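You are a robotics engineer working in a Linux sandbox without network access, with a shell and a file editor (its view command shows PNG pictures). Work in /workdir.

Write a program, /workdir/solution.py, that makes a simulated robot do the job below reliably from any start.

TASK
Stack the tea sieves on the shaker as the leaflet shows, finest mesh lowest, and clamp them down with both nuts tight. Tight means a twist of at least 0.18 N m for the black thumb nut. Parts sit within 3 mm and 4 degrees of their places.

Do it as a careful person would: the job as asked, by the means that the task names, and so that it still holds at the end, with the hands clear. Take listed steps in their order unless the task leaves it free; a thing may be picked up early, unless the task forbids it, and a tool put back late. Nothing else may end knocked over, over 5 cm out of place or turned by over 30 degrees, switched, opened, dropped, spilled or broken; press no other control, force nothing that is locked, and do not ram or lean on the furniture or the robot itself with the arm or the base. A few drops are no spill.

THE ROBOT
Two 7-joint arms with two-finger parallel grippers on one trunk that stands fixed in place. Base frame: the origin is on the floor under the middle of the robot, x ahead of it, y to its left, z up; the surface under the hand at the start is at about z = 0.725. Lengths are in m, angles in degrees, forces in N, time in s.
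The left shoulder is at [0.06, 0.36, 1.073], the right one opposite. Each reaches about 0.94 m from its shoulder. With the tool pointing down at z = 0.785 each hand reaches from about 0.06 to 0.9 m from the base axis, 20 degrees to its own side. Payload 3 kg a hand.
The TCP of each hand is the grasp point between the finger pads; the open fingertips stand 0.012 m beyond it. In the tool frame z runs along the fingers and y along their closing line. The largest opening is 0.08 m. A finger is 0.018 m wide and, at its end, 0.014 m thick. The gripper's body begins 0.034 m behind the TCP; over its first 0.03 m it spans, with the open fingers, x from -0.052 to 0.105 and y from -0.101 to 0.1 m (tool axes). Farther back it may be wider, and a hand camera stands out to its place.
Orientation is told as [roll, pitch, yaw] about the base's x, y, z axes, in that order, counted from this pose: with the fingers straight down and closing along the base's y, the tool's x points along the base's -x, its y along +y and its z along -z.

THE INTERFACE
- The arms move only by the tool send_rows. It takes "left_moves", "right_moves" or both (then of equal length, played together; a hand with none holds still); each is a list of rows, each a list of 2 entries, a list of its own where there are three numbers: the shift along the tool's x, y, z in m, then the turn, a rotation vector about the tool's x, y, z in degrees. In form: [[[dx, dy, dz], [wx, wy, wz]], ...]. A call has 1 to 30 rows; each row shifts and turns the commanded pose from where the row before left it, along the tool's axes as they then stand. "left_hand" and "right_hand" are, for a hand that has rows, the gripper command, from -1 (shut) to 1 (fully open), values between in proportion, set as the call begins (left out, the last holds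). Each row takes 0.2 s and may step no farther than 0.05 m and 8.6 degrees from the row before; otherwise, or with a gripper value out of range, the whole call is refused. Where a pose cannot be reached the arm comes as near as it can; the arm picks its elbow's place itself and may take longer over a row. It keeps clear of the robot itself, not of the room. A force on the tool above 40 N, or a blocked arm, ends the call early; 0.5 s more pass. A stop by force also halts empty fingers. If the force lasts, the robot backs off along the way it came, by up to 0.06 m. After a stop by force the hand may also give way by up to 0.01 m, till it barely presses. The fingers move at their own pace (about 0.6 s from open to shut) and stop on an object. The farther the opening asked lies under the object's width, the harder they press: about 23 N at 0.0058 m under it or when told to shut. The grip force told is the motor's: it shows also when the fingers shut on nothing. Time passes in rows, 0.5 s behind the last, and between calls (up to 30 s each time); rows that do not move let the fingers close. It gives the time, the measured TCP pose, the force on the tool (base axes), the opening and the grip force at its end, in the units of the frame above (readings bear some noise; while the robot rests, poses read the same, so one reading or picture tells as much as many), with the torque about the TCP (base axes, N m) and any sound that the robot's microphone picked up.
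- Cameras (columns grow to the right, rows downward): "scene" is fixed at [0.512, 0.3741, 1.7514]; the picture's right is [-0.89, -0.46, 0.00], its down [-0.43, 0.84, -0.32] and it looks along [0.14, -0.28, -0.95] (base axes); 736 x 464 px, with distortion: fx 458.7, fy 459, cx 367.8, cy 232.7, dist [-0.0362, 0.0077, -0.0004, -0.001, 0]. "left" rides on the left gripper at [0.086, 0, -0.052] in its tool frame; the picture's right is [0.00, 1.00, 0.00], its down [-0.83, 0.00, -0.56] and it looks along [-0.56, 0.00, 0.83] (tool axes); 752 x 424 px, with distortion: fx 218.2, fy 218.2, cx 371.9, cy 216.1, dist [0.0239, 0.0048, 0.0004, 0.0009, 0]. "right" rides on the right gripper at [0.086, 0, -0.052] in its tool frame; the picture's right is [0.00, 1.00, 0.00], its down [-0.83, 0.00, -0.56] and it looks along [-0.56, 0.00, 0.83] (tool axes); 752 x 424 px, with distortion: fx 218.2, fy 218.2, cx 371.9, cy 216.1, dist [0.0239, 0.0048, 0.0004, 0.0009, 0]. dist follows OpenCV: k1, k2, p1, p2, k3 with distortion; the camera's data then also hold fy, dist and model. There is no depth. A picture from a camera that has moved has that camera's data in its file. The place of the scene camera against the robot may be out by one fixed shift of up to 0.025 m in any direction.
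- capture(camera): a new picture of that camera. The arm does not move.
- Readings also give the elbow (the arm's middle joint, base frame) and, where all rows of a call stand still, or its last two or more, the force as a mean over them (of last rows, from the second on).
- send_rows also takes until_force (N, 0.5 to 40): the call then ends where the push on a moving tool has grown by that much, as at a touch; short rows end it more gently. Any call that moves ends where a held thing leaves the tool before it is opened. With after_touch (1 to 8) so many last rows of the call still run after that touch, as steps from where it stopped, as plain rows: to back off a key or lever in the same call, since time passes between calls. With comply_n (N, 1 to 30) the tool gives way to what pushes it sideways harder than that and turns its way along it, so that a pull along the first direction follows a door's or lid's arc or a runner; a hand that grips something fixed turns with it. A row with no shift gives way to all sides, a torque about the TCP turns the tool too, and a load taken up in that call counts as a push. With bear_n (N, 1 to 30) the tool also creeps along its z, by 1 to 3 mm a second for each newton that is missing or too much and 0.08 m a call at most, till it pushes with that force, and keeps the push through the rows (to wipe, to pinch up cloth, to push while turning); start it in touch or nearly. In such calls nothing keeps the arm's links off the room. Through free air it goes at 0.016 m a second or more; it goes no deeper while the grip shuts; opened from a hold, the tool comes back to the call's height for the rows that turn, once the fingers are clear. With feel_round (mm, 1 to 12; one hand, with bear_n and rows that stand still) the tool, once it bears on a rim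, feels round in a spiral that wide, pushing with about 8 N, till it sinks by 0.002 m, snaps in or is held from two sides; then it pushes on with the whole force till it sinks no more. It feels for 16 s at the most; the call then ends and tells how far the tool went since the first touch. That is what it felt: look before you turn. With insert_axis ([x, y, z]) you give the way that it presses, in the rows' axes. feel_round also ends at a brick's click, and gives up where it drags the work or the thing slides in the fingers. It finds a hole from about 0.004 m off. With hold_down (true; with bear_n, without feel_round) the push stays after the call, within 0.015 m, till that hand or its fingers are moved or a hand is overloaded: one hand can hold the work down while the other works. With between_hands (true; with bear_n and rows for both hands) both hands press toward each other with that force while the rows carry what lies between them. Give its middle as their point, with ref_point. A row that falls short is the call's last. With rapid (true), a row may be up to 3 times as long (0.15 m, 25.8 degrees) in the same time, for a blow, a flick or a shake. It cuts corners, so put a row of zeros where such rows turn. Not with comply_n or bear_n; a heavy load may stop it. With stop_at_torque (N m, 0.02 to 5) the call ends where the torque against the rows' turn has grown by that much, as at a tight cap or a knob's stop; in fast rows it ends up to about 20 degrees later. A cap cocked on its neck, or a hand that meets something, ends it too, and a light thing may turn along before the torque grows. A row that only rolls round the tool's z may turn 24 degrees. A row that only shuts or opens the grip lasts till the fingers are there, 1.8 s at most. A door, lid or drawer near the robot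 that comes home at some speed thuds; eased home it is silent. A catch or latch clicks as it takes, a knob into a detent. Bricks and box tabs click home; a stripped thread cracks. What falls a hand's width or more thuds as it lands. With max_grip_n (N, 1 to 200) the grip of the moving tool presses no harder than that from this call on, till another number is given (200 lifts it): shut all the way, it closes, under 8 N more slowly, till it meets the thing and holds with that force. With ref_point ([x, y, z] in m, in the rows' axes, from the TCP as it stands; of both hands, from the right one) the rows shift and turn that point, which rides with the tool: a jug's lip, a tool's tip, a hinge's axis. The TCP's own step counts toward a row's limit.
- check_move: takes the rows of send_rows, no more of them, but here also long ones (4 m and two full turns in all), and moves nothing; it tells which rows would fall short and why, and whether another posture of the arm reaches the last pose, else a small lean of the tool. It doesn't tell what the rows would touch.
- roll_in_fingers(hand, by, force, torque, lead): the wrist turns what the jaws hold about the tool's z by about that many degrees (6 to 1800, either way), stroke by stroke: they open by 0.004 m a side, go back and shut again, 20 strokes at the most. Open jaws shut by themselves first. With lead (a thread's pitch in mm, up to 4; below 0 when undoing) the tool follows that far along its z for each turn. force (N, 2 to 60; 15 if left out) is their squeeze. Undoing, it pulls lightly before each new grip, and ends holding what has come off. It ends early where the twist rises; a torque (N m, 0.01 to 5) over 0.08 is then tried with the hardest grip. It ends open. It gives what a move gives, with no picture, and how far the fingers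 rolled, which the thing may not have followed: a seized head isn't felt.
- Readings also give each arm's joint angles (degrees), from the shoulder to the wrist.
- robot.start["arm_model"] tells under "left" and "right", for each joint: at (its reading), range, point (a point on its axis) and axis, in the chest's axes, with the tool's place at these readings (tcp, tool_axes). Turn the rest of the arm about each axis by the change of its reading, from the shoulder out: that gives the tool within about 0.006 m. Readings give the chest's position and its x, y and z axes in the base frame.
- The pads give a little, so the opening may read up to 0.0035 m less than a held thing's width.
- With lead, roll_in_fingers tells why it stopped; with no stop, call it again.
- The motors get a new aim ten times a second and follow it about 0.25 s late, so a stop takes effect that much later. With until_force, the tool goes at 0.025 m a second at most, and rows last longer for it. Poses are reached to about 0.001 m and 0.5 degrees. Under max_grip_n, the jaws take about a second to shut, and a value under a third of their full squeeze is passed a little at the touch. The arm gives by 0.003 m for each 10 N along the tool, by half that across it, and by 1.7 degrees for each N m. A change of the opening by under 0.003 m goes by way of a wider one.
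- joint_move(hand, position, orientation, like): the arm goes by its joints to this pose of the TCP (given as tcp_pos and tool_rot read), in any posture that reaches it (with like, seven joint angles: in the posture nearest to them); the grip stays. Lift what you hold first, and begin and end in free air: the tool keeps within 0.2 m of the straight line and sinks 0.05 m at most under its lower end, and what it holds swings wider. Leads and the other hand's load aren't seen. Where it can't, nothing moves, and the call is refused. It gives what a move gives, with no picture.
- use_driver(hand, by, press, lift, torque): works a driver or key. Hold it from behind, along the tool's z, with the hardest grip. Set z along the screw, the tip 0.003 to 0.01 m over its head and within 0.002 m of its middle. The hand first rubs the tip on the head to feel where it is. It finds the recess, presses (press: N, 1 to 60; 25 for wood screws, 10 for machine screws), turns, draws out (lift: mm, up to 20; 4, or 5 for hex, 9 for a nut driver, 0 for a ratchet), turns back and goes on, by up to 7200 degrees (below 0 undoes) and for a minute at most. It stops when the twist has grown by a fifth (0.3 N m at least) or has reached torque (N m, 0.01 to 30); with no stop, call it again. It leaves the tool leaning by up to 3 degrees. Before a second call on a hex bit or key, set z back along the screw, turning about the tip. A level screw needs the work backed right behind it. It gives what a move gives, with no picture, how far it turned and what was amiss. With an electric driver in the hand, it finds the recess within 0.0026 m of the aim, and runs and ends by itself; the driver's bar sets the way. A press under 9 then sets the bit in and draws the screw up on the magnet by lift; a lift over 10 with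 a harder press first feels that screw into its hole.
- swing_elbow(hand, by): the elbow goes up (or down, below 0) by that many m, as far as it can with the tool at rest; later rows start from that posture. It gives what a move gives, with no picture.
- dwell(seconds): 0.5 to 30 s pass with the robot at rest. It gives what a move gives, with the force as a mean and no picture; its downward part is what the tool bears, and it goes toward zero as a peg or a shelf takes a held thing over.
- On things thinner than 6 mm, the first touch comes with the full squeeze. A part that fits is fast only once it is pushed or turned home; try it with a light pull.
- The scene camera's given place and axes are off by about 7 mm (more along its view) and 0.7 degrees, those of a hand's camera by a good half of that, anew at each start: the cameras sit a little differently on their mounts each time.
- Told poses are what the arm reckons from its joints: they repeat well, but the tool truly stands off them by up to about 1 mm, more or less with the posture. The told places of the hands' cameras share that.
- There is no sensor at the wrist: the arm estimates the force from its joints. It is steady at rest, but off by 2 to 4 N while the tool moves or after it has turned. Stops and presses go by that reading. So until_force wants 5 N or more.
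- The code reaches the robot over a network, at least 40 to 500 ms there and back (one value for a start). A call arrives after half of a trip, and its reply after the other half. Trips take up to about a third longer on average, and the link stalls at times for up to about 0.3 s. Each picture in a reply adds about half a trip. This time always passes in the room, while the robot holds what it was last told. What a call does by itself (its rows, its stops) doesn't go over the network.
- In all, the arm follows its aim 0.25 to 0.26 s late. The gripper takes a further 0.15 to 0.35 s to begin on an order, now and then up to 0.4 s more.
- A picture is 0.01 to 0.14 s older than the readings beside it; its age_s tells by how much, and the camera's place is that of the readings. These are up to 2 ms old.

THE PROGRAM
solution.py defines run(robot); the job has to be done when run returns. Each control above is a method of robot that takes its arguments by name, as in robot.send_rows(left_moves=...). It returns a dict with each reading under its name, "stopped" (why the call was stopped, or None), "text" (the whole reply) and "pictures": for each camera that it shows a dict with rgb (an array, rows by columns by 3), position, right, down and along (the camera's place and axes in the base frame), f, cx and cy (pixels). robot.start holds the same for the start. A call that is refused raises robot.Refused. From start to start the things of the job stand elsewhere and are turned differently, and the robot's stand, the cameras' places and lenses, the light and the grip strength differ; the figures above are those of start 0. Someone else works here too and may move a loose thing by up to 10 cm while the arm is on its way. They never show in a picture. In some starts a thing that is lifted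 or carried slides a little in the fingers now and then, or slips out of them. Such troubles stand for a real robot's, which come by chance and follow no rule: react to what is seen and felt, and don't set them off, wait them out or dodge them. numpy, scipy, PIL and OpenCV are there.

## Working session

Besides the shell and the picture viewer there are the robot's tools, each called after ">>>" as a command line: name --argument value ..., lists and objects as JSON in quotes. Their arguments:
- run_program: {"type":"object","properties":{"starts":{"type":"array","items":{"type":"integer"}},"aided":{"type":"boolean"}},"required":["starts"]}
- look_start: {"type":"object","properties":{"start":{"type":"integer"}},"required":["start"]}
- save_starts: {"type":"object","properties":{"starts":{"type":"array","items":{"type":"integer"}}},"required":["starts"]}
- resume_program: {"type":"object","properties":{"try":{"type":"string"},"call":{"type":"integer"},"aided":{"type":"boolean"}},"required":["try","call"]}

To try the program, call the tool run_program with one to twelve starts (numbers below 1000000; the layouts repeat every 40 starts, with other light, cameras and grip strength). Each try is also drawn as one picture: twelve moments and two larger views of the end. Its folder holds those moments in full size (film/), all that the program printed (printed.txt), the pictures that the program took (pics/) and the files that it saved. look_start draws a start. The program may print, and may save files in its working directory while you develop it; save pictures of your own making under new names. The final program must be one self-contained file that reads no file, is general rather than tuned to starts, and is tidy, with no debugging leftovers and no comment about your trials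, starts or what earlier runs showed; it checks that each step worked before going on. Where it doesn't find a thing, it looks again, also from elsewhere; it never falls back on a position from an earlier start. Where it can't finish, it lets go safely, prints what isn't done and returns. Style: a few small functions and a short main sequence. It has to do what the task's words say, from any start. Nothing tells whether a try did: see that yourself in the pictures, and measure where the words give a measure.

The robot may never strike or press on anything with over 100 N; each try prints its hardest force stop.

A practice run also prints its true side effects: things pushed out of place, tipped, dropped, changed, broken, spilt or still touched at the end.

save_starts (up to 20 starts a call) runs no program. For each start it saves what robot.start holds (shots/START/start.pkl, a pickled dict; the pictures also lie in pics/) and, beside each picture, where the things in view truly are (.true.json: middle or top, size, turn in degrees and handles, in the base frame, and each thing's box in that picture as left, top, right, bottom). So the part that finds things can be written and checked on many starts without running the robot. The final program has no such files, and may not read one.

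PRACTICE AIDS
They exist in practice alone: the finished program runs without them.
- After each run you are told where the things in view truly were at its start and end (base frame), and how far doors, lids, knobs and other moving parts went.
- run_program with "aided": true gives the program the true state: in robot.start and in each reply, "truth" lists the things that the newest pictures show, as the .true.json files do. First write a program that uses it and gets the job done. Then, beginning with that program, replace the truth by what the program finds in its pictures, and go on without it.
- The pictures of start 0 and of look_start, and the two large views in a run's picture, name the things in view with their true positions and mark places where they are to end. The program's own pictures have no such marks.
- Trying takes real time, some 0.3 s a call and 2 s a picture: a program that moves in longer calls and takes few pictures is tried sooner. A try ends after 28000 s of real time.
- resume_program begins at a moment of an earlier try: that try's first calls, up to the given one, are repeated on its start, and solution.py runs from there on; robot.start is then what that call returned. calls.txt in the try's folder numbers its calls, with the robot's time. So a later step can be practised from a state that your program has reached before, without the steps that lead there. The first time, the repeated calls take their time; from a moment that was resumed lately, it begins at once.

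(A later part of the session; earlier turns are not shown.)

>>> run_program --starts '[122,123,127,129,133,135,145,146,149,157]' --aided true

```text
start 122: the program ran to its end; ended at 474 s after 287 calls; force stops 0; side effects: sieve bar was dropped, not set down; sieve lid was dropped, not set down; picture: runs/033_start122/film.png
truly, at the start (base frame, m): sieve pan middle [0.625, -0.27, 0.752], turned -90.0 degrees; blue sieve middle [0.77, -0.27, 0.752], turned -90.0 degrees; green sieve middle [0.755, 0.414, 0.751], turned -4.0 degrees; yellow sieve middle [0.582, 0.366, 0.752], turned -7.0 degrees; red sieve middle [0.77, -0.14, 0.752], turned -90.0 degrees; sieve lid middle [0.625, -0.135, 0.747], turned -90.0 degrees; clamp bar middle [0.576, 0.106, 0.738], turned -54.0 degrees; black thumb nut middle [0.787, 0.175, 0.741], turned 153.0 degrees; black thumb nut middle [0.627, 0.252, 0.741], turned 129.0 degrees; sieve set board middle [0.7, 0.04, 0.729], turned -90.0 degrees; shaker base middle [0.75, 0.04, 0.854], turned -90.0 degrees
truly, at the end (base frame, m): sieve pan middle [0.75, 0.04, 0.788], turned -60.0 degrees; blue sieve middle [0.75, 0.041, 0.818], turned -60.0 degrees; green sieve middle [0.751, 0.041, 0.848], turned -46.0 degrees; yellow sieve middle [0.75, 0.04, 0.878], turned -40.0 degrees; red sieve middle [0.75, 0.041, 0.908], turned -80.0 degrees; sieve lid middle [0.751, 0.041, 0.933], turned -74.0 degrees; clamp bar middle [0.579, 0.023, 0.738], turned -86.0 degrees; black thumb nut middle [0.787, 0.175, 0.741], turned 153.0 degrees; black thumb nut middle [0.627, 0.252, 0.741], turned 129.0 degrees
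lid: it is not where it was
lid: injected drop
lid: injected drop
clamp bar: injected drop
clamp bar: no hand can take it to its place
clamp bar: no hand can take it to its place
clamp bar: no hand can take it to its place
clamp bar: no hand can take it to its place
clamp bar: no hand can take it to its place
clamp bar: no hand can take it to its place
clamp bar: no hand can take it to its place
Not done (gave up on the clamp bar): clamp bar, left nut, right nut

start 123: the program ran to its end; ended at 634 s after 351 calls; force stops 0; side effects: none; picture: runs/033_start123/film.png
truly, at the start (base frame, m): sieve pan middle [0.491, -0.214, 0.752], turned -11.0 degrees; blue sieve middle [0.67, -0.22, 0.752], turned -90.0 degrees; green sieve middle [0.668, 0.475, 0.75], turned 88.0 degrees; yellow sieve middle [0.49, 0.421, 0.752], turned -32.0 degrees; red sieve middle [0.67, -0.09, 0.752], turned -90.0 degrees; sieve lid middle [0.496, -0.08, 0.747], turned 0.0 degrees; clamp bar middle [0.515, 0.09, 0.738], turned -90.0 degrees; black thumb nut middle [0.439, 0.101, 0.736], turned -61.0 degrees; black thumb nut middle [0.46, 0.253, 0.741], turned -91.0 degrees; shaker base middle [0.65, 0.09, 0.854], turned -90.0 degrees; sieve set board middle [0.6, 0.09, 0.729], turned -90.0 degrees
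truly, at the end (base frame, m): sieve pan middle [0.65, 0.09, 0.788], turned 20.0 degrees; blue sieve middle [0.65, 0.089, 0.818], turned -66.0 degrees; green sieve middle [0.65, 0.09, 0.848], turned 39.0 degrees; yellow sieve middle [0.651, 0.09, 0.878], turned -71.0 degrees; red sieve middle [0.651, 0.09, 0.908], turned -81.0 degrees; sieve lid middle [0.65, 0.09, 0.933], turned 52.0 degrees; clamp bar middle [0.535, 0.248, 0.738], turned -90.0 degrees; black thumb nut middle [0.475, 0.208, 0.741], turned 27.0 degrees; black thumb nut middle [0.46, 0.253, 0.741], turned -91.0 degrees
blue sieve: it slipped out of the fingers
lid: it slipped out of the fingers
lid: injected drop
Not done (the lid is not in sight): lid, clamp bar, left nut, right nut

start 127: the program ran to its end; ended at 584 s after 313 calls; force stops 0; side effects: sieve lid was dropped, not set down; sieve bar was dropped, not set down; picture: runs/033_start127/film.png
truly, at the start (base frame, m): sieve pan middle [0.575, -0.37, 0.752], turned -90.0 degrees; blue sieve middle [0.766, -0.37, 0.752], turned -173.0 degrees; green sieve middle [0.744, 0.149, 0.752], turned 159.0 degrees; yellow sieve middle [0.54, 0.335, 0.749], turned -21.0 degrees; red sieve middle [0.72, -0.24, 0.752], turned -90.0 degrees; sieve lid middle [0.575, -0.235, 0.747], turned -90.0 degrees; clamp bar middle [0.541, 0.003, 0.738], turned -126.0 degrees; black thumb nut middle [0.542, -0.12, 0.741], turned -91.0 degrees; black thumb nut middle [0.599, -0.135, 0.741], turned -76.0 degrees; shaker base middle [0.7, -0.06, 0.854], turned -90.0 degrees; sieve set board middle [0.65, -0.06, 0.729], turned -90.0 degrees; folded teal t-shirt middle [0.674, -0.619, 0.754], turned -89.0 degrees; folded teal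 t-shirt middle [0.691, -0.614, 0.734], turned -91.0 degrees
truly, at the end (base frame, m): sieve pan middle [0.7, -0.059, 0.788], turned -61.0 degrees; blue sieve middle [0.701, -0.06, 0.818], turned -142.0 degrees; green sieve middle [0.7, -0.06, 0.848], turned 135.0 degrees; yellow sieve middle [0.7, -0.06, 0.878], turned -72.0 degrees; red sieve middle [0.701, -0.059, 0.908], turned -81.0 degrees; sieve lid middle [0.7, -0.059, 0.933], turned -92.0 degrees; clamp bar middle [0.608, -0.058, 0.746], turned -85.0 degrees; black thumb nut middle [0.539, -0.126, 0.741], turned -72.0 degrees; black thumb nut middle [0.596, -0.135, 0.744], turned -81.0 degrees
lid: injected drop
lid: injected drop
clamp bar: injected drop
clamp bar: injected drop
clamp bar: it is not where it was
clamp bar: no hand can take it to its place
clamp bar: no hand can take it to its place
clamp bar: no hand can take it to its place
clamp bar: no hand can take it to its place
clamp bar: no hand can take it to its place
Not done (gave up on the clamp bar): clamp bar, left nut, right nut

start 129: the program ran to its end; ended at 1717 s after 792 calls; force stops 0; side effects: none; picture: runs/033_start129/film.png
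truly, at the start (base frame, m): sieve pan middle [0.625, -0.22, 0.752], turned -90.0 degrees; blue sieve middle [0.77, -0.22, 0.752], turned -90.0 degrees; green sieve middle [0.77, 0.475, 0.75], turned 170.0 degrees; yellow sieve middle [0.598, 0.318, 0.752], turned 21.0 degrees; red sieve middle [0.77, -0.09, 0.752], turned -90.0 degrees; sieve lid middle [0.625, -0.085, 0.747], turned -90.0 degrees; clamp bar middle [0.582, 0.123, 0.738], turned 145.0 degrees; black thumb nut middle [0.847, 0.37, 0.741], turned -98.0 degrees; black thumb nut middle [0.729, 0.228, 0.741], turned 41.0 degrees; folded teal t-shirt middle [0.724, -0.469, 0.754], turned -89.0 degrees; folded teal t-shirt middle [0.741, -0.464, 0.734], turned -91.0 degrees; shaker base middle [0.75, 0.09, 0.854], turned -90.0 degrees; sieve set board middle [0.7, 0.09, 0.729], turned -90.0 degrees
truly, at the end (base frame, m): sieve pan middle [0.751, 0.09, 0.788], turned -40.0 degrees; blue sieve middle [0.751, 0.091, 0.818], turned -71.0 degrees; green sieve middle [0.752, 0.09, 0.848], turned 130.0 degrees; yellow sieve middle [0.751, 0.09, 0.878], turned -1.0 degrees; red sieve middle [0.752, 0.09, 0.908], turned -51.0 degrees; sieve lid middle [0.581, 0.081, 0.747], turned -81.0 degrees; clamp bar middle [0.582, 0.123, 0.738], turned 145.0 degrees; black thumb nut middle [0.847, 0.37, 0.741], turned -98.0 degrees; black thumb nut middle [0.729, 0.228, 0.741], turned 41.0 degrees
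blue sieve: it is not where it was
lid: injected drop
lid: it is not where it was
lid: it is not where it was
lid: it is not where it was
lid: it is not where it was
lid: it is not where it was
lid: it is not where it was
lid: it is not where it was
Not done (gave up on the lid): lid, clamp bar, left nut, right nut

start 133: the program ran to its end; ended at 411 s after 264 calls; force stops 0; side effects: sieve lid on the floor; sieve lid is still touched; picture: runs/033_start133/film.png
truly, at the start (base frame, m): sieve pan middle [0.575, -0.32, 0.752], turned -90.0 degrees; blue sieve middle [0.72, -0.32, 0.752], turned -90.0 degrees; green sieve middle [0.757, 0.281, 0.752], turned 15.0 degrees; yellow sieve middle [0.542, 0.283, 0.752], turned -169.0 degrees; red sieve middle [0.72, -0.19, 0.752], turned -90.0 degrees; sieve lid middle [0.575, -0.185, 0.747], turned -90.0 degrees; clamp bar middle [0.563, 0.021, 0.738], turned -111.0 degrees; black thumb nut middle [0.731, 0.176, 0.741], turned 43.0 degrees; black thumb nut middle [0.501, 0.158, 0.741], turned 5.0 degrees; sieve set board middle [0.65, -0.01, 0.729], turned -90.0 degrees; shaker base middle [0.7, -0.01, 0.854], turned -90.0 degrees
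truly, at the end (base frame, m): sieve pan middle [0.701, -0.01, 0.788], turned -61.0 degrees; blue sieve middle [0.7, -0.01, 0.818], turned -69.0 degrees; green sieve middle [0.701, -0.009, 0.848], turned -17.0 degrees; yellow sieve middle [0.701, -0.01, 0.878], turned 171.0 degrees; red sieve middle [0.703, -0.01, 0.908], turned -79.0 degrees; sieve lid middle [0.176, -0.05, 0.072], turned -135.0 degrees; clamp bar middle [0.563, 0.021, 0.738], turned -111.0 degrees; black thumb nut middle [0.731, 0.176, 0.741], turned 43.0 degrees; black thumb nut middle [0.501, 0.158, 0.741], turned 5.0 degrees
lid: injected drop
Not done (the lid is not in sight): lid, clamp bar, left nut, right nut

start 135: the program ran to its end; ended at 425 s after 275 calls; force stops 0; side effects: none; picture: runs/033_start135/film.png
truly, at the start (base frame, m): sieve pan middle [0.625, -0.42, 0.752], turned -90.0 degrees; blue sieve middle [0.77, -0.42, 0.752], turned -90.0 degrees; green sieve middle [0.853, 0.198, 0.752], turned 80.0 degrees; yellow sieve middle [0.685, 0.336, 0.744], turned 81.0 degrees; red sieve middle [0.77, -0.29, 0.752], turned -90.0 degrees; sieve lid middle [0.625, -0.285, 0.747], turned -90.0 degrees; clamp bar middle [0.576, -0.119, 0.738], turned 46.0 degrees; black thumb nut middle [0.638, 0.126, 0.741], turned -46.0 degrees; black thumb nut middle [0.755, 0.048, 0.741], turned 52.0 degrees; sieve set board middle [0.7, -0.11, 0.729], turned -90.0 degrees; shaker base middle [0.75, -0.11, 0.854], turned -90.0 degrees
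truly, at the end (base frame, m): sieve pan middle [0.75, -0.111, 0.788], turned -61.0 degrees; blue sieve middle [0.751, -0.11, 0.818], turned -67.0 degrees; green sieve middle [0.751, -0.111, 0.848], turned 81.0 degrees; yellow sieve middle [0.75, -0.11, 0.878], turned 30.0 degrees; red sieve middle [0.752, -0.11, 0.908], turned -80.0 degrees; sieve lid middle [0.53, -0.118, 0.739], turned -163.0 degrees; clamp bar middle [0.576, -0.119, 0.738], turned 46.0 degrees; black thumb nut middle [0.638, 0.126, 0.741], turned -46.0 degrees; black thumb nut middle [0.755, 0.048, 0.741], turned 52.0 degrees
lid: injected drop
lid: injected drop
lid: it lies otherwise than was thought
clamp bar: the fingers met something on the way down
clamp bar: the fingers met something on the way down
clamp bar: the fingers met something on the way down
clamp bar: the fingers met something on the way down
clamp bar: the fingers met something on the way down
clamp bar: the fingers met something on the way down
clamp bar: the fingers met something on the way down
clamp bar: the fingers met something on the way down
Not done (gave up on the clamp bar): clamp bar, left nut, right nut

start 145: the program ran to its end; ended at 557 s after 326 calls; force stops 0; side effects: sieve bar was dropped, not set down; sieve lid was dropped, not set down; picture: runs/033_start145/film.png
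truly, at the start (base frame, m): sieve pan middle [0.425, -0.32, 0.752], turned -90.0 degrees; blue sieve middle [0.57, -0.32, 0.752], turned -90.0 degrees; green sieve middle [0.655, 0.31, 0.751], turned 3.0 degrees; yellow sieve middle [0.412, 0.188, 0.752], turned 144.0 degrees; red sieve middle [0.57, -0.19, 0.752], turned -90.0 degrees; sieve lid middle [0.425, -0.185, 0.747], turned -90.0 degrees; clamp bar middle [0.367, 0.001, 0.738], turned -62.0 degrees; black thumb nut middle [0.55, 0.447, 0.733], turned -86.0 degrees; black thumb nut middle [0.66, 0.123, 0.734], turned 113.0 degrees; shaker base middle [0.55, -0.01, 0.854], turned -90.0 degrees; sieve leaflet middle [0.843, -0.025, 0.858], turned -80.0 degrees; sieve set board middle [0.5, -0.01, 0.729], turned -90.0 degrees; folded teal t-shirt middle [0.524, -0.569, 0.754], turned -89.0 degrees; folded teal t-shirt middle [0.541, -0.564, 0.734], turned -91.0 degrees
truly, at the end (base frame, m): sieve pan middle [0.551, -0.01, 0.788], turned 20.0 degrees; blue sieve middle [0.55, -0.01, 0.818], turned -66.0 degrees; green sieve middle [0.551, -0.01, 0.848], turned -24.0 degrees; yellow sieve middle [0.551, -0.009, 0.878], turned 125.0 degrees; red sieve middle [0.551, -0.009, 0.908], turned -80.0 degrees; sieve lid middle [0.55, -0.009, 0.933], turned -47.0 degrees; clamp bar middle [0.456, -0.024, 0.738], turned -89.0 degrees; black thumb nut middle [0.55, 0.447, 0.733], turned -86.0 degrees; black thumb nut middle [0.417, 0.031, 0.741], turned -56.0 degrees
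pan: it is not in the hand as it should be
lid: injected drop
lid: injected drop
clamp bar: injected drop
clamp bar: no hand can take it to its place
clamp bar: no hand can take it to its place
clamp bar: no hand can take it to its place
clamp bar: no hand can take it to its place
clamp bar: no hand can take it to its place
clamp bar: no hand can take it to its place
clamp bar: no hand can take it to its place
Not done (gave up on the clamp bar): clamp bar, left nut, right nut

start 146: the program ran to its end; ended at 535 s after 341 calls; force stops 0; side effects: none; picture: runs/033_start146/film.png
truly, at the start (base frame, m): sieve pan middle [0.525, -0.12, 0.752], turned -90.0 degrees; blue sieve middle [0.67, -0.12, 0.752], turned -90.0 degrees; green sieve middle [0.739, 0.53, 0.75], turned 130.0 degrees; yellow sieve middle [0.482, 0.525, 0.752], turned -26.0 degrees; red sieve middle [0.67, 0.01, 0.752], turned -90.0 degrees; sieve lid middle [0.525, 0.015, 0.747], turned -90.0 degrees; clamp bar middle [0.515, 0.19, 0.738], turned -90.0 degrees; black thumb nut middle [0.416, 0.218, 0.733], turned 25.0 degrees; black thumb nut middle [0.762, 0.139, 0.734], turned 53.0 degrees; sieve set board middle [0.6, 0.19, 0.729], turned -90.0 degrees; shaker base middle [0.65, 0.19, 0.854], turned -90.0 degrees; folded teal t-shirt middle [0.624, -0.369, 0.754], turned -89.0 degrees; folded teal t-shirt middle [0.641, -0.364, 0.734], turned -91.0 degrees
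truly, at the end (base frame, m): sieve pan middle [0.65, 0.191, 0.788], turned -59.0 degrees; blue sieve middle [0.65, 0.191, 0.818], turned -69.0 degrees; green sieve middle [0.65, 0.19, 0.848], turned 89.0 degrees; yellow sieve middle [0.65, 0.191, 0.878], turned -77.0 degrees; red sieve middle [0.651, 0.19, 0.908], turned -99.0 degrees; sieve lid middle [0.65, 0.191, 0.933], turned -58.0 degrees; clamp bar middle [0.604, 0.183, 0.935], turned -90.0 degrees; black thumb nut middle [0.416, 0.218, 0.733], turned 23.0 degrees; black thumb nut middle [0.555, 0.35, 0.741], turned -167.0 degrees
right nut: it is not where it was
red sieve: it slipped out of the fingers
lid: injected drop
lid: injected drop
clamp bar: injected drop
clamp bar: no hand can take it to its place
clamp bar: no hand can take it to its place
clamp bar: no hand can take it to its place
clamp bar: no hand can take it to its place
clamp bar: no hand can take it to its place
clamp bar: no hand can take it to its place
clamp bar: no hand can take it to its place
Not done (gave up on the clamp bar): clamp bar, left nut, right nut

start 149: the program ran to its end; ended at 1367 s after 796 calls; force stops 0; side effects: sieve nut1 on the floor; sieve lid was dropped, not set down; sieve bar was dropped, not set down; picture: runs/033_start149/film.png
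truly, at the start (base frame, m): sieve pan middle [0.675, -0.42, 0.752], turned -90.0 degrees; blue sieve middle [0.82, -0.42, 0.752], turned -90.0 degrees; green sieve middle [0.892, 0.255, 0.749], turned 19.0 degrees; yellow sieve middle [0.68, 0.243, 0.752], turned -11.0 degrees; red sieve middle [0.82, -0.29, 0.752], turned -90.0 degrees; sieve lid middle [0.603, -0.213, 0.747], turned 46.0 degrees; clamp bar middle [0.763, 0.131, 0.738], turned 7.0 degrees; black thumb nut middle [0.856, 0.05, 0.741], turned 107.0 degrees; black thumb nut middle [0.764, 0.043, 0.741], turned 93.0 degrees; sieve set board middle [0.75, -0.11, 0.729], turned -90.0 degrees; shaker base middle [0.8, -0.11, 0.854], turned -90.0 degrees
truly, at the end (base frame, m): sieve pan middle [0.8, -0.11, 0.788], turned -60.0 degrees; blue sieve middle [0.8, -0.11, 0.818], turned -43.0 degrees; green sieve middle [0.799, -0.11, 0.848], turned 28.0 degrees; yellow sieve middle [0.799, -0.11, 0.878], turned -38.0 degrees; red sieve middle [0.8, -0.11, 0.908], turned -89.0 degrees; sieve lid middle [0.799, -0.11, 0.933], turned 80.0 degrees; clamp bar middle [0.8, -0.111, 0.953], turned 90.0 degrees; black thumb nut middle [0.8, -0.034, 0.973], turned -63.0 degrees; black thumb nut middle [0.462, -0.399, 0.008], turned 63.0 degrees
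right nut: it is not where it was
blue sieve: it slipped out of the fingers
blue sieve: it is not where it was
blue sieve: it is not where it was
blue sieve: it lies otherwise than was thought
blue sieve: it lies otherwise than was thought
lid: injected drop
lid: it slipped out of the fingers
clamp bar: injected drop
clamp bar: injected drop
left nut: injected drop
left nut: injected drop
right nut: injected drop
right nut: it is not where it was
right nut: it is not where it was
right nut: it is not where it was
right nut: it is not where it was
right nut: it is not where it was
right nut: it is not where it was
right nut: it is not where it was
Not done (gave up on the right nut): left nut, right nut

start 157: the program ran to its end; ended at 427 s after 264 calls; force stops 0; side effects: sieve lid on the floor; picture: runs/033_start157/film.png
truly, at the start (base frame, m): sieve pan middle [0.618, -0.315, 0.752], turned -101.0 degrees; blue sieve middle [0.82, -0.32, 0.752], turned -90.0 degrees; green sieve middle [0.846, 0.265, 0.752], turned -43.0 degrees; yellow sieve middle [0.61, 0.334, 0.75], turned -141.0 degrees; red sieve middle [0.82, -0.19, 0.752], turned -90.0 degrees; sieve lid middle [0.675, -0.185, 0.747], turned -90.0 degrees; clamp bar middle [0.618, 0.013, 0.738], turned -89.0 degrees; black thumb nut middle [0.629, 0.143, 0.741], turned -153.0 degrees; black thumb nut middle [0.72, 0.184, 0.741], turned 153.0 degrees
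truly, at the end (base frame, m): sieve pan middle [0.8, -0.01, 0.788], turned -68.0 degrees; blue sieve middle [0.8, -0.01, 0.818], turned -68.0 degrees; green sieve middle [0.8, -0.01, 0.848], turned -66.0 degrees; yellow sieve middle [0.8, -0.01, 0.878], turned 83.0 degrees; red sieve middle [0.8, -0.009, 0.908], turned -66.0 degrees; sieve lid middle [0.246, -0.244, 0.014], turned 45.0 degrees; clamp bar middle [0.618, 0.013, 0.738], turned -89.0 degrees; black thumb nut middle [0.629, 0.143, 0.741], turned -153.0 degrees; black thumb nut middle [0.72, 0.184, 0.741], turned 153.0 degrees
lid: injected drop
Not done (the lid is not in sight): lid, clamp bar, left nut, right nut
```

```bash
cd /workdir; ls; wc -l src/*.py; ls runs | tail -20; cat solution.py; cat wrapper.py
```

```text
__pycache__
base.py
build.sh
bundle.py
cal1.py
corr6.npy
data.py
dev.py
drift.py
good_029.py
kin.py
lf.py
m1.txt
m2.txt
main.py
mc.py
meas.py
meas2.py
mon.log
mont.py
pics
runs
s1.new
s1.txt
s2.new
s2.txt
shots
show.py
sim.py
solution.py
src
src_v1
src_v2
start0
sup.py
t1.py
t10.py
t11.py
t12.py
t13.py
t14.py
t2.py
t3.py
t4.py
t5.py
t6.py
t7.py
t8.py
t9.py
tr.py
v
vis.py
wrapper.py
   74 src/a_geom.py
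  125 src/b_world.py
  128 src/c_arm.py
  237 src/d_plan.py
  172 src/e_view.py
  159 src/f_see.py
  437 src/g_act.py
 1332 total
032_start111
032_start112
032_start113
032_start114
032_start115
032_start118
032_start119
032_start131
032_start138
032_start92
033_start122
033_start123
033_start127
033_start129
033_start133
033_start135
033_start145
033_start146
033_start149
033_start157
import sys; sys.path.insert(0,'/workdir')
import main, dev
def run(robot):
    r=dev.install(robot); dev.inject()
    main.run_down=main.seat; main.tighten=main.straighten=lambda c,p:None
    main.run(r)
import sys; sys.path.insert(0,'/workdir')
import main, dev
def run(robot):
    main.run(dev.install(robot))
```

```bash
cd /workdir; cat src/a_geom.py src/b_world.py src/c_arm.py
```

```text
"""Stacks the tea sieves on the shaker and clamps them down with the bar and both thumb nuts."""
from collections import namedtuple
from contextlib import suppress
from dataclasses import dataclass, field
from itertools import product
from operator import itemgetter

import cv2
import numpy as np
from scipy.ndimage import maximum_filter
from scipy.spatial.transform import Rotation

# ---------------------------------------------------------------- the kit (m)

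TABLE_Z, BOARD_Z, BASE_Z, ROD_TOP = 0.724, 0.732, 0.768, 0.974
ROD_Y, ROD_R = 0.076, 0.0036
BOARD_CENTRE, BOARD_HALF = np.array([-0.05, 0.0]), np.array([0.15, 0.368])
SIEVE_STEP, PITCH, THREAD_RUN = 0.030, 0.00125, 0.0078
UP = np.array([0.0, 0.0, 1.0])


class Trouble(Exception):
    """A step did not work out."""


# ---------------------------------------------------------------- poses

def unit(v):
    return v / np.maximum(np.linalg.norm(v, axis=-1, keepdims=True), 1e-12)


def dot(a, b):
    return (a * b).sum(-1, keepdims=True)


def pose(position=(0, 0, 0), turn=(0, 0, 0)):
    """4x4 poses from positions and rotation vectors (degrees), broadcast together."""
    position, turn = np.broadcast_arrays(np.asarray(position, float), np.asarray(turn, float))
    out = np.zeros(position.shape[:-1] + (4, 4))
    out[..., :3, :3] = Rotation.from_rotvec(np.radians(turn.reshape(-1, 3))).as_matrix().reshape(out.shape[:-2] + (3, 3))
    out[..., :3, 3], out[..., 3, 3] = position, 1
    return out


def spun(degrees, axis=UP):
    return pose(turn=np.multiply.outer(degrees, axis))


def inverse(poses):
    return np.linalg.inv(poses)


def apply(poses, points):
    return points @ np.swapaxes(poses[..., :3, :3], -1, -2) + poses[..., None, :3, 3]


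def turn_of(poses):
    return np.degrees(Rotation.from_matrix(poses[..., :3, :3]).as_rotvec())


def tilt_of(poses):
    return np.degrees(np.arccos(np.clip(poses[..., 2, 2], -1, 1)))


def moved(poses, shift):
    return pose(shift) @ poses


def swing(a, b):
    """The shortest rotation vector that turns direction a into direction b."""
    return unit(np.cross(a, b)) * np.degrees(np.arccos(np.clip(a @ b, -1, 1)))


DOWN = spun(180, (0, 1, 0))


# ---------------------------------------------------------------- the parts and the room

# The edges that a thing shows. Circles are (x, y, z, radius, side), walls (x, y, foot, top, radius), lines their two ends.
Shape = namedtuple("Shape", "circles walls lines", defaults=((), (), ()))
NEAR, ALL, FAR = 1, 0, -1


def rectangle(x, y, z):
    corners = [(x, y, z), (-x, y, z), (-x, -y, z), (x, -y, z)]
    return list(zip(corners, corners[1:] + corners[:1]))


SHAKER_SHAPE = Shape([(0, 0, 0.005, 0.0558, FAR), (0, 0, 0, 0.0558, NEAR), (0, 0, 0.005, 0.0495, NEAR), (0, 0, 0, 0.0495, FAR)]
                     + [(0, y, ROD_TOP - BASE_Z, 0.003, ALL) for y in (ROD_Y, -ROD_Y)],
                     [(0, y, 0.01, ROD_TOP - BASE_Z, ROD_R) for y in (ROD_Y, -ROD_Y)], rectangle(0.0703, 0.10, -0.0033))
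LEAFLET_SHAPE = Shape(lines=[(a[::-1], b[::-1]) for a, b in rectangle(0.16, 0.21, -0.003)])
SIEVE_SHAPE = Shape([(0, 0, 0.038, 0.0533, ALL), (0, 0, 0.037, 0.049, ALL), (0, 0, 0.0078, 0.0533, NEAR)], [(0, 0, 0.008, 0.038, 0.0533)])
LID_SHAPE = Shape([(0, 0, 0.011, 0.0529, FAR), (0, 0, 0.0096, 0.0527, NEAR), (0, 0, 0.0287, 0.0198, ALL), (0, 0, 0.011, 0.0198, NEAR)],
                  [(0, 0, 0.012, 0.028, 0.0198)])
BAR_SHAPE = Shape([(x, 0, 0.01, 0.0049, ALL) for x in (ROD_Y, -ROD_Y)], (), rectangle(0.092, 0.014, 0.01) + rectangle(0.092, 0.014, 0)
                  + [(a, a[:2] + (0.01,)) for a, _ in rectangle(0.092, 0.014, 0)])
NUT_SHAPE = Shape([(0, 0, 0.016, 0.0152, ALL), (0, 0, 0.006, 0.0159, ALL), (0, 0, 0.016, 0.004, ALL), (0, 0, 0, 0.004, ALL),
                   (0, 0, 0, 0.0075, ALL)], [(0, 0, 0.006, 0.015, 0.016)])
HUES = {"blue": 215, "green": 123, "yellow": 48, "red": 4}


@dataclass(frozen=True)
class Kind:
    """A sort of part. Its frame lies at the middle of its foot; solids are (height of the centre, half sizes or radius and half height)."""
    shape: Shape
    solids: tuple
    patch: tuple
    holds: tuple
    leans: tuple
    width: tuple
    opening: float
    lead_in: float
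    is_round: bool = True


SIEVE = Kind(SIEVE_SHAPE, solids=((0.019, (0.053, 0.019)),), patch=(0.051, 0, 0.027), holds=((0, 0.051, 0.024), (0, -0.051, 0.024)),
             leans=(0, 10, 20, 30), width=(0.001, 0.009), opening=0.024, lead_in=0.008)
LID = Kind(LID_SHAPE, solids=((0.0055, (0.053, 0.0055)), (0.02, (0.02, 0.009))), patch=(0.012, 0, 0.028), holds=((0, 0, 0.020),),
           leans=(0, 10, 20, 30), width=(0.034, 0.044), opening=0.056, lead_in=0.008)
BAR = Kind(BAR_SHAPE, solids=((0.005, (0.092, 0.014, 0.005)),), patch=(0.009, 0, 0.01),
           holds=((0, 0, 0.009), (0.025, 0, 0.009), (-0.025, 0, 0.009)),
           leans=(0, 10, 20, 30), width=(0.023, 0.032), opening=0.038, lead_in=0.027, is_round=False)
NUT = Kind(NUT_SHAPE, solids=((0.011, (0.0155, 0.005)), (0.003, (0.0075, 0.003))), patch=(0.009, 0, 0.013), holds=((0, 0, 0.012),),
           leans=(0, 10, 15, 20, 25, 30, 35, 40, 45), width=(0.026, 0.035), opening=0.043, lead_in=0.010)


@dataclass(eq=False)
class Part:
    """A part, its seat in the shaker's frame, and where it was last seen."""
    name: str
    kind: Kind
    colour: str
    seat: np.ndarray
    pose: np.ndarray = None
    lost: bool = True
    seated: bool = False
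    turned: float = 0.0
    tight: bool = False

    @property
    def sunk(self):
        """How far a nut has gone down its thread."""
        return min(self.turned * PITCH / 360, THREAD_RUN)

    @property
    def place(self):
        return moved(self.seat, -UP * self.sunk)


def kit():
    """The parts in the leaflet's order: the pan, then the sieves from the finest mesh up, the lid, the bar and the nuts."""
    parts = [Part("pan", SIEVE, "steel", np.eye(4))]
    parts += [Part(f"{colour} sieve", SIEVE, colour, pose((0, 0, i * SIEVE_STEP))) for i, colour in enumerate(HUES, 1)]
    parts += [Part("lid", LID, "black", pose((0, 0, 0.150))), Part("clamp bar", BAR, "steel", pose((0, 0, 0.179), (0, 0, 90)))]
    return parts + [Part(f"{side} nut", NUT, "black", pose((0, y, 0.196))) for side, y in (("left", ROD_Y), ("right", -ROD_Y))]


def solids_of(kind, at):
    return [(at @ pose((0, 0, z)), np.array(half)) for z, half in kind.solids]


def room_round(shaker):
    """The table and the board, then what stands round them, as boxes."""
    boxes = [((0, 0, TABLE_Z - 0.5), (2, 2, 0.5)), ((*BOARD_CENTRE, TABLE_Z), (*BOARD_HALF, BOARD_Z - TABLE_Z)),
             ((-0.03, -0.56, TABLE_Z), (0.19, 0.145, 0.04)), ((0.35, -0.58, TABLE_Z), (0.18, 0.16, 0.18)),
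             ((0.1, 0.84, 1), (0.3, 0.2, 1))]
    return [(pose(shaker[:3, 3] * (1, 1, 0) + centre), np.array(half)) for centre, half in boxes]


def shaker_solids(shaker):
    rig = [((0, 0, -0.0195), (0.07, 0.10, 0.0165)), ((0, 0, -0.0015), (0.056, 0.0015))]
    rig += [((0, y, 0.103), (ROD_R, 0.103)) for y in (ROD_Y, -ROD_Y)]
    return [(shaker @ pose(centre), np.array(half)) for centre, half in rig]


def distance(solids, points):
    """The signed distance from each point to the nearest solid."""
    best = np.full(points.shape[:-1], np.inf, np.float32)
    points = points.astype(np.float32)
    for at, half in solids:
        x, y, z = np.moveaxis((points - at[:3, 3].astype(np.float32)) @ at[:3, :3].astype(np.float32), -1, 0)
        over = [np.abs(c) - np.float32(h) for c, h in zip((x, y, z) if len(half) == 3 else (np.hypot(x, y), z), half)]
        outside = np.sqrt(sum(np.maximum(o, 0) ** 2 for o in over))
        best = np.minimum(best, outside + np.minimum(np.maximum.reduce(over), 0))
    return best


def balls_of(kind):
    """Balls (x, y, z, radius) that fill the rim of a part."""
    z, (size, *_, radius) = kind.solids[0]
    if not kind.is_round:
        return np.array([(x, y, z, radius) for x in np.linspace(-0.087, 0.087, 19) for y in (-0.009, 0.009)])
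    angles = np.arange(0, 2 * np.pi, radius / size * 0.7)
    return np.array([((size - radius) * np.cos(a), (size - radius) * np.sin(a), z, radius) for a in angles])


def gaps(solids, poses, balls):
    return (distance(solids, apply(poses, balls[:, :3])) - balls[:, 3]).min(-1)


# ---------------------------------------------------------------- the arms

UPPER_ARM, FOREARM, FOREARM_BEND = 0.3266, 0.3928, 0.2116
MOUNT = np.array([[0, -0.8273, -0.5618, 0.086], [1, 0, 0, 0], [0, -0.5618, 0.8273, -0.052], [0, 0, 0, 1]])
FOREARM_BALLS = np.array([(0, 0, 0.052), (0, 0.04, 0.054), (0, 0.078, 0.054), (0.05, 0.092, 0.036), (0.09, 0.088, 0.035),
                          (0.13, 0.08, 0.036), (0.17, 0.05, 0.048), (0.22, 0, 0.06), (0.28, 0, 0.06)])
Posture = namedtuple("Posture", "elbow wrist fore inward roll room")


def hand_balls(sign):
    """Balls that cover the gripper's body, its camera and the wrist, in the tool frame."""
    body = [(0, y, -h, r) for h, r in ((0.055, 0.023), (0.082, 0.031)) for y in np.linspace(r - 0.103, 0.103 - r, 9)]
    body += [(x, y, -0.043, 0.009) for x in (-0.011, 0.011) for y in (-0.093, 0.093)]
    camera = [(x, 0, -0.065, 0.024) for x in (-0.034, 0.05, 0.091)] + [(-0.043, 0, -0.044, 0.009)]
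    wrist = [(0, 0, -h, 0.047) for h in (0.13, 0.17, 0.21, 0.25, 0.28)] + [(0, sign * 0.06, -0.13, 0.036)]
    return np.array(body + camera + wrist)


def finger_balls(opening):
    """Balls that cover the fingers, in the tool frame."""
    back = ((0.004, 0.008), (0.010, 0.008), (0.013, 0), (0.016, -0.007), (0.019, -0.014), (0.022, -0.021), (0.022, -0.03))
    half = np.array([(x, opening / 2 + y, z, 0.004) for x in (-0.005, 0.005) for y, z in back]
                    + [(x, opening / 2 + y, 0.011, 0.001) for x in (-0.008, 0.008) for y in (0.001, 0.013)])
    return np.vstack([half, half * (1, -1, 1, 1)])


class Arm:
    """One arm: its readings, a model of its links with the elbow up, and its plain moves."""

    def __init__(self, robot, side):
        self.robot, self.side = robot, side
        self.sign = 1 if side == "left" else -1
        self.shoulder = np.array([0.06, 0.36 * self.sign, 1.073])
        self.camera_fix = np.eye(4)
        self.load = self.in_hand = None
        self.take(robot.start)

    def take(self, reply):
        self.reply = reply
        self.pose = pose(self.read("tcp_pos")) @ DOWN
        self.pose[:3, :3] = Rotation.from_euler("xyz", self.read("tool_rot"), degrees=True).as_matrix() @ DOWN[:3, :3]
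        self.opening, self.roll = float(self.read("opening")), float(self.read("joint angles")[6])
        return reply

    def read(self, name):
        return np.array(self.reply[f"{self.side}_{name}"])

    def posture(self, poses):
        """Where the links lie at these tool poses, the wrist's roll, and the room to the joints' limits (below 0: out of reach)."""
        tcp, axis = poses[..., :3, 3], poses[..., :3, 2]
        fore = outward = unit((tcp - self.shoulder) * (1, 1, 0))
        for _ in range(4):
            lead = fore + 0.15 * outward
            offset = unit(lead - dot(lead, axis) * axis)
            wrist = tcp - 0.207 * axis - 0.088 * offset
            span = np.linalg.norm(wrist - self.shoulder, axis=-1, keepdims=True)
            along = (wrist - self.shoulder) / span
            above = unit(UP - dot(UP, along) * along)
            angle = np.arccos(np.clip((FOREARM ** 2 + span ** 2 - UPPER_ARM ** 2) / (2 * FOREARM * span), -1, 1))
            fore = np.cos(angle + FOREARM_BEND) * along - np.sin(angle + FOREARM_BEND) * above
        roll = self.sign * np.degrees(np.arctan2(-dot(offset, poses[..., :3, 1]), -dot(offset, poses[..., :3, 0])))[..., 0]
        roll = (roll + 225) % 360 - 225
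        room = np.minimum.reduce([0.708 - span[..., 0], span[..., 0] - 0.235, (144 - np.abs(roll + 45)) / 500,
                                  (dot(fore, offset)[..., 0] + 0.02) / 4])
        elbow = wrist - FOREARM * (np.cos(angle) * along - np.sin(angle) * above)
        return Posture(elbow, wrist, fore, self.sign * np.cross(axis, offset), roll, room)

    def clearance(self, solids, poses):
        """The smallest gap between the solids and the hand, wrist or forearm."""
        arm = self.posture(poses)
        links = arm.wrist[..., None, :] + FOREARM_BALLS[:, :2] @ np.stack([-arm.fore, arm.inward], -2)
        return np.minimum((distance(solids, links) - FOREARM_BALLS[:, 2]).min(-1) - 0.012,
                          gaps(solids, poses, hand_balls(self.sign)) - 0.003)

    def line(self, start, goal, step=0.035, turn=8.0, roll=None):
        """Poses along a straight move; the wrist rolls the way that its joint allows."""
        tip = swing(start[:3, 2], goal[:3, 2])
        spin = turn_of(inverse(pose(turn=tip) @ start) @ goal)[2]
        roll = self.posture(start).roll if roll is None else roll
        spin += 360 * np.round((self.sign * (roll - self.posture(goal).roll) - spin) / 360)
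        shift = goal[:3, 3] - start[:3, 3]
        count = int(max(np.linalg.norm(shift) / step, np.hypot(np.linalg.norm(tip), spin) / turn)) + 1
        share = np.arange(1, count + 1) / count
        poses = spun(share, tip) @ start @ spun(share * spin)
        poses[:, :3, 3] = start[:3, 3] + np.outer(share, shift)
        return poses

    def play(self, poses, opening=None, start=None, **options):
        """Runs through the poses, counted from start or from where the tool is; returns why it was stopped, or None."""
        steps = inverse(np.concatenate([[self.pose if start is None else start], poses[:-1]])) @ poses
        rows = [[step[:3, 3].tolist(), turn.tolist()] for step, turn in zip(steps, turn_of(steps))]
        if opening is not None:
            options[f"{self.side}_hand"] = opening / 0.04 - 1
        for first in range(0, len(rows), 30):
            if self.take(self.robot.send_rows(**{f"{self.side}_moves": rows[first:first + 30]}, **options))["stopped"]:
                break
        if self.load and ("left the tool" in str(self.reply["stopped"]) or self.opening < self.load.kind.width[0]):
            self.load.pose, self.load.lost, self.load = self.pose @ self.in_hand, True, None
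            raise Trouble("it slipped out of the fingers")
        return self.reply["stopped"]

    def slide(self, goal, step=0.02, **options):
        return self.play(self.line(self.pose, goal, step), **options)

    def settle(self, goal):
        """Goes to the goal, and once more if friction left the tool off it."""
        self.slide(goal)
        if np.linalg.norm(goal[:3, 3] - self.pose[:3, 3]) > 0.0007:
            self.slide(goal)

    def is_at(self, goal):
        return np.linalg.norm(goal[:3, 3] - self.pose[:3, 3]) < 0.006 and np.linalg.norm(turn_of(inverse(goal) @ self.pose)) < 3

    def grip(self, opening, **options):
        self.play(np.array([self.pose]), opening, **options)

    def rest(self):
        self.take(self.robot.dwell(seconds=0.5))

    def press(self, **options):
        """Bears straight down on what is under the tool."""
        self.play(np.array([self.pose] * 3), bear_n=8, insert_axis=(-UP @ self.pose[:3, :3]).tolist(), **options)

    def raise_elbow(self):
        if np.linalg.norm(self.read("elbow") - self.posture(self.pose).elbow) > 0.05:
            self.take(self.robot.swing_elbow(hand=self.side, by=0.3))
```

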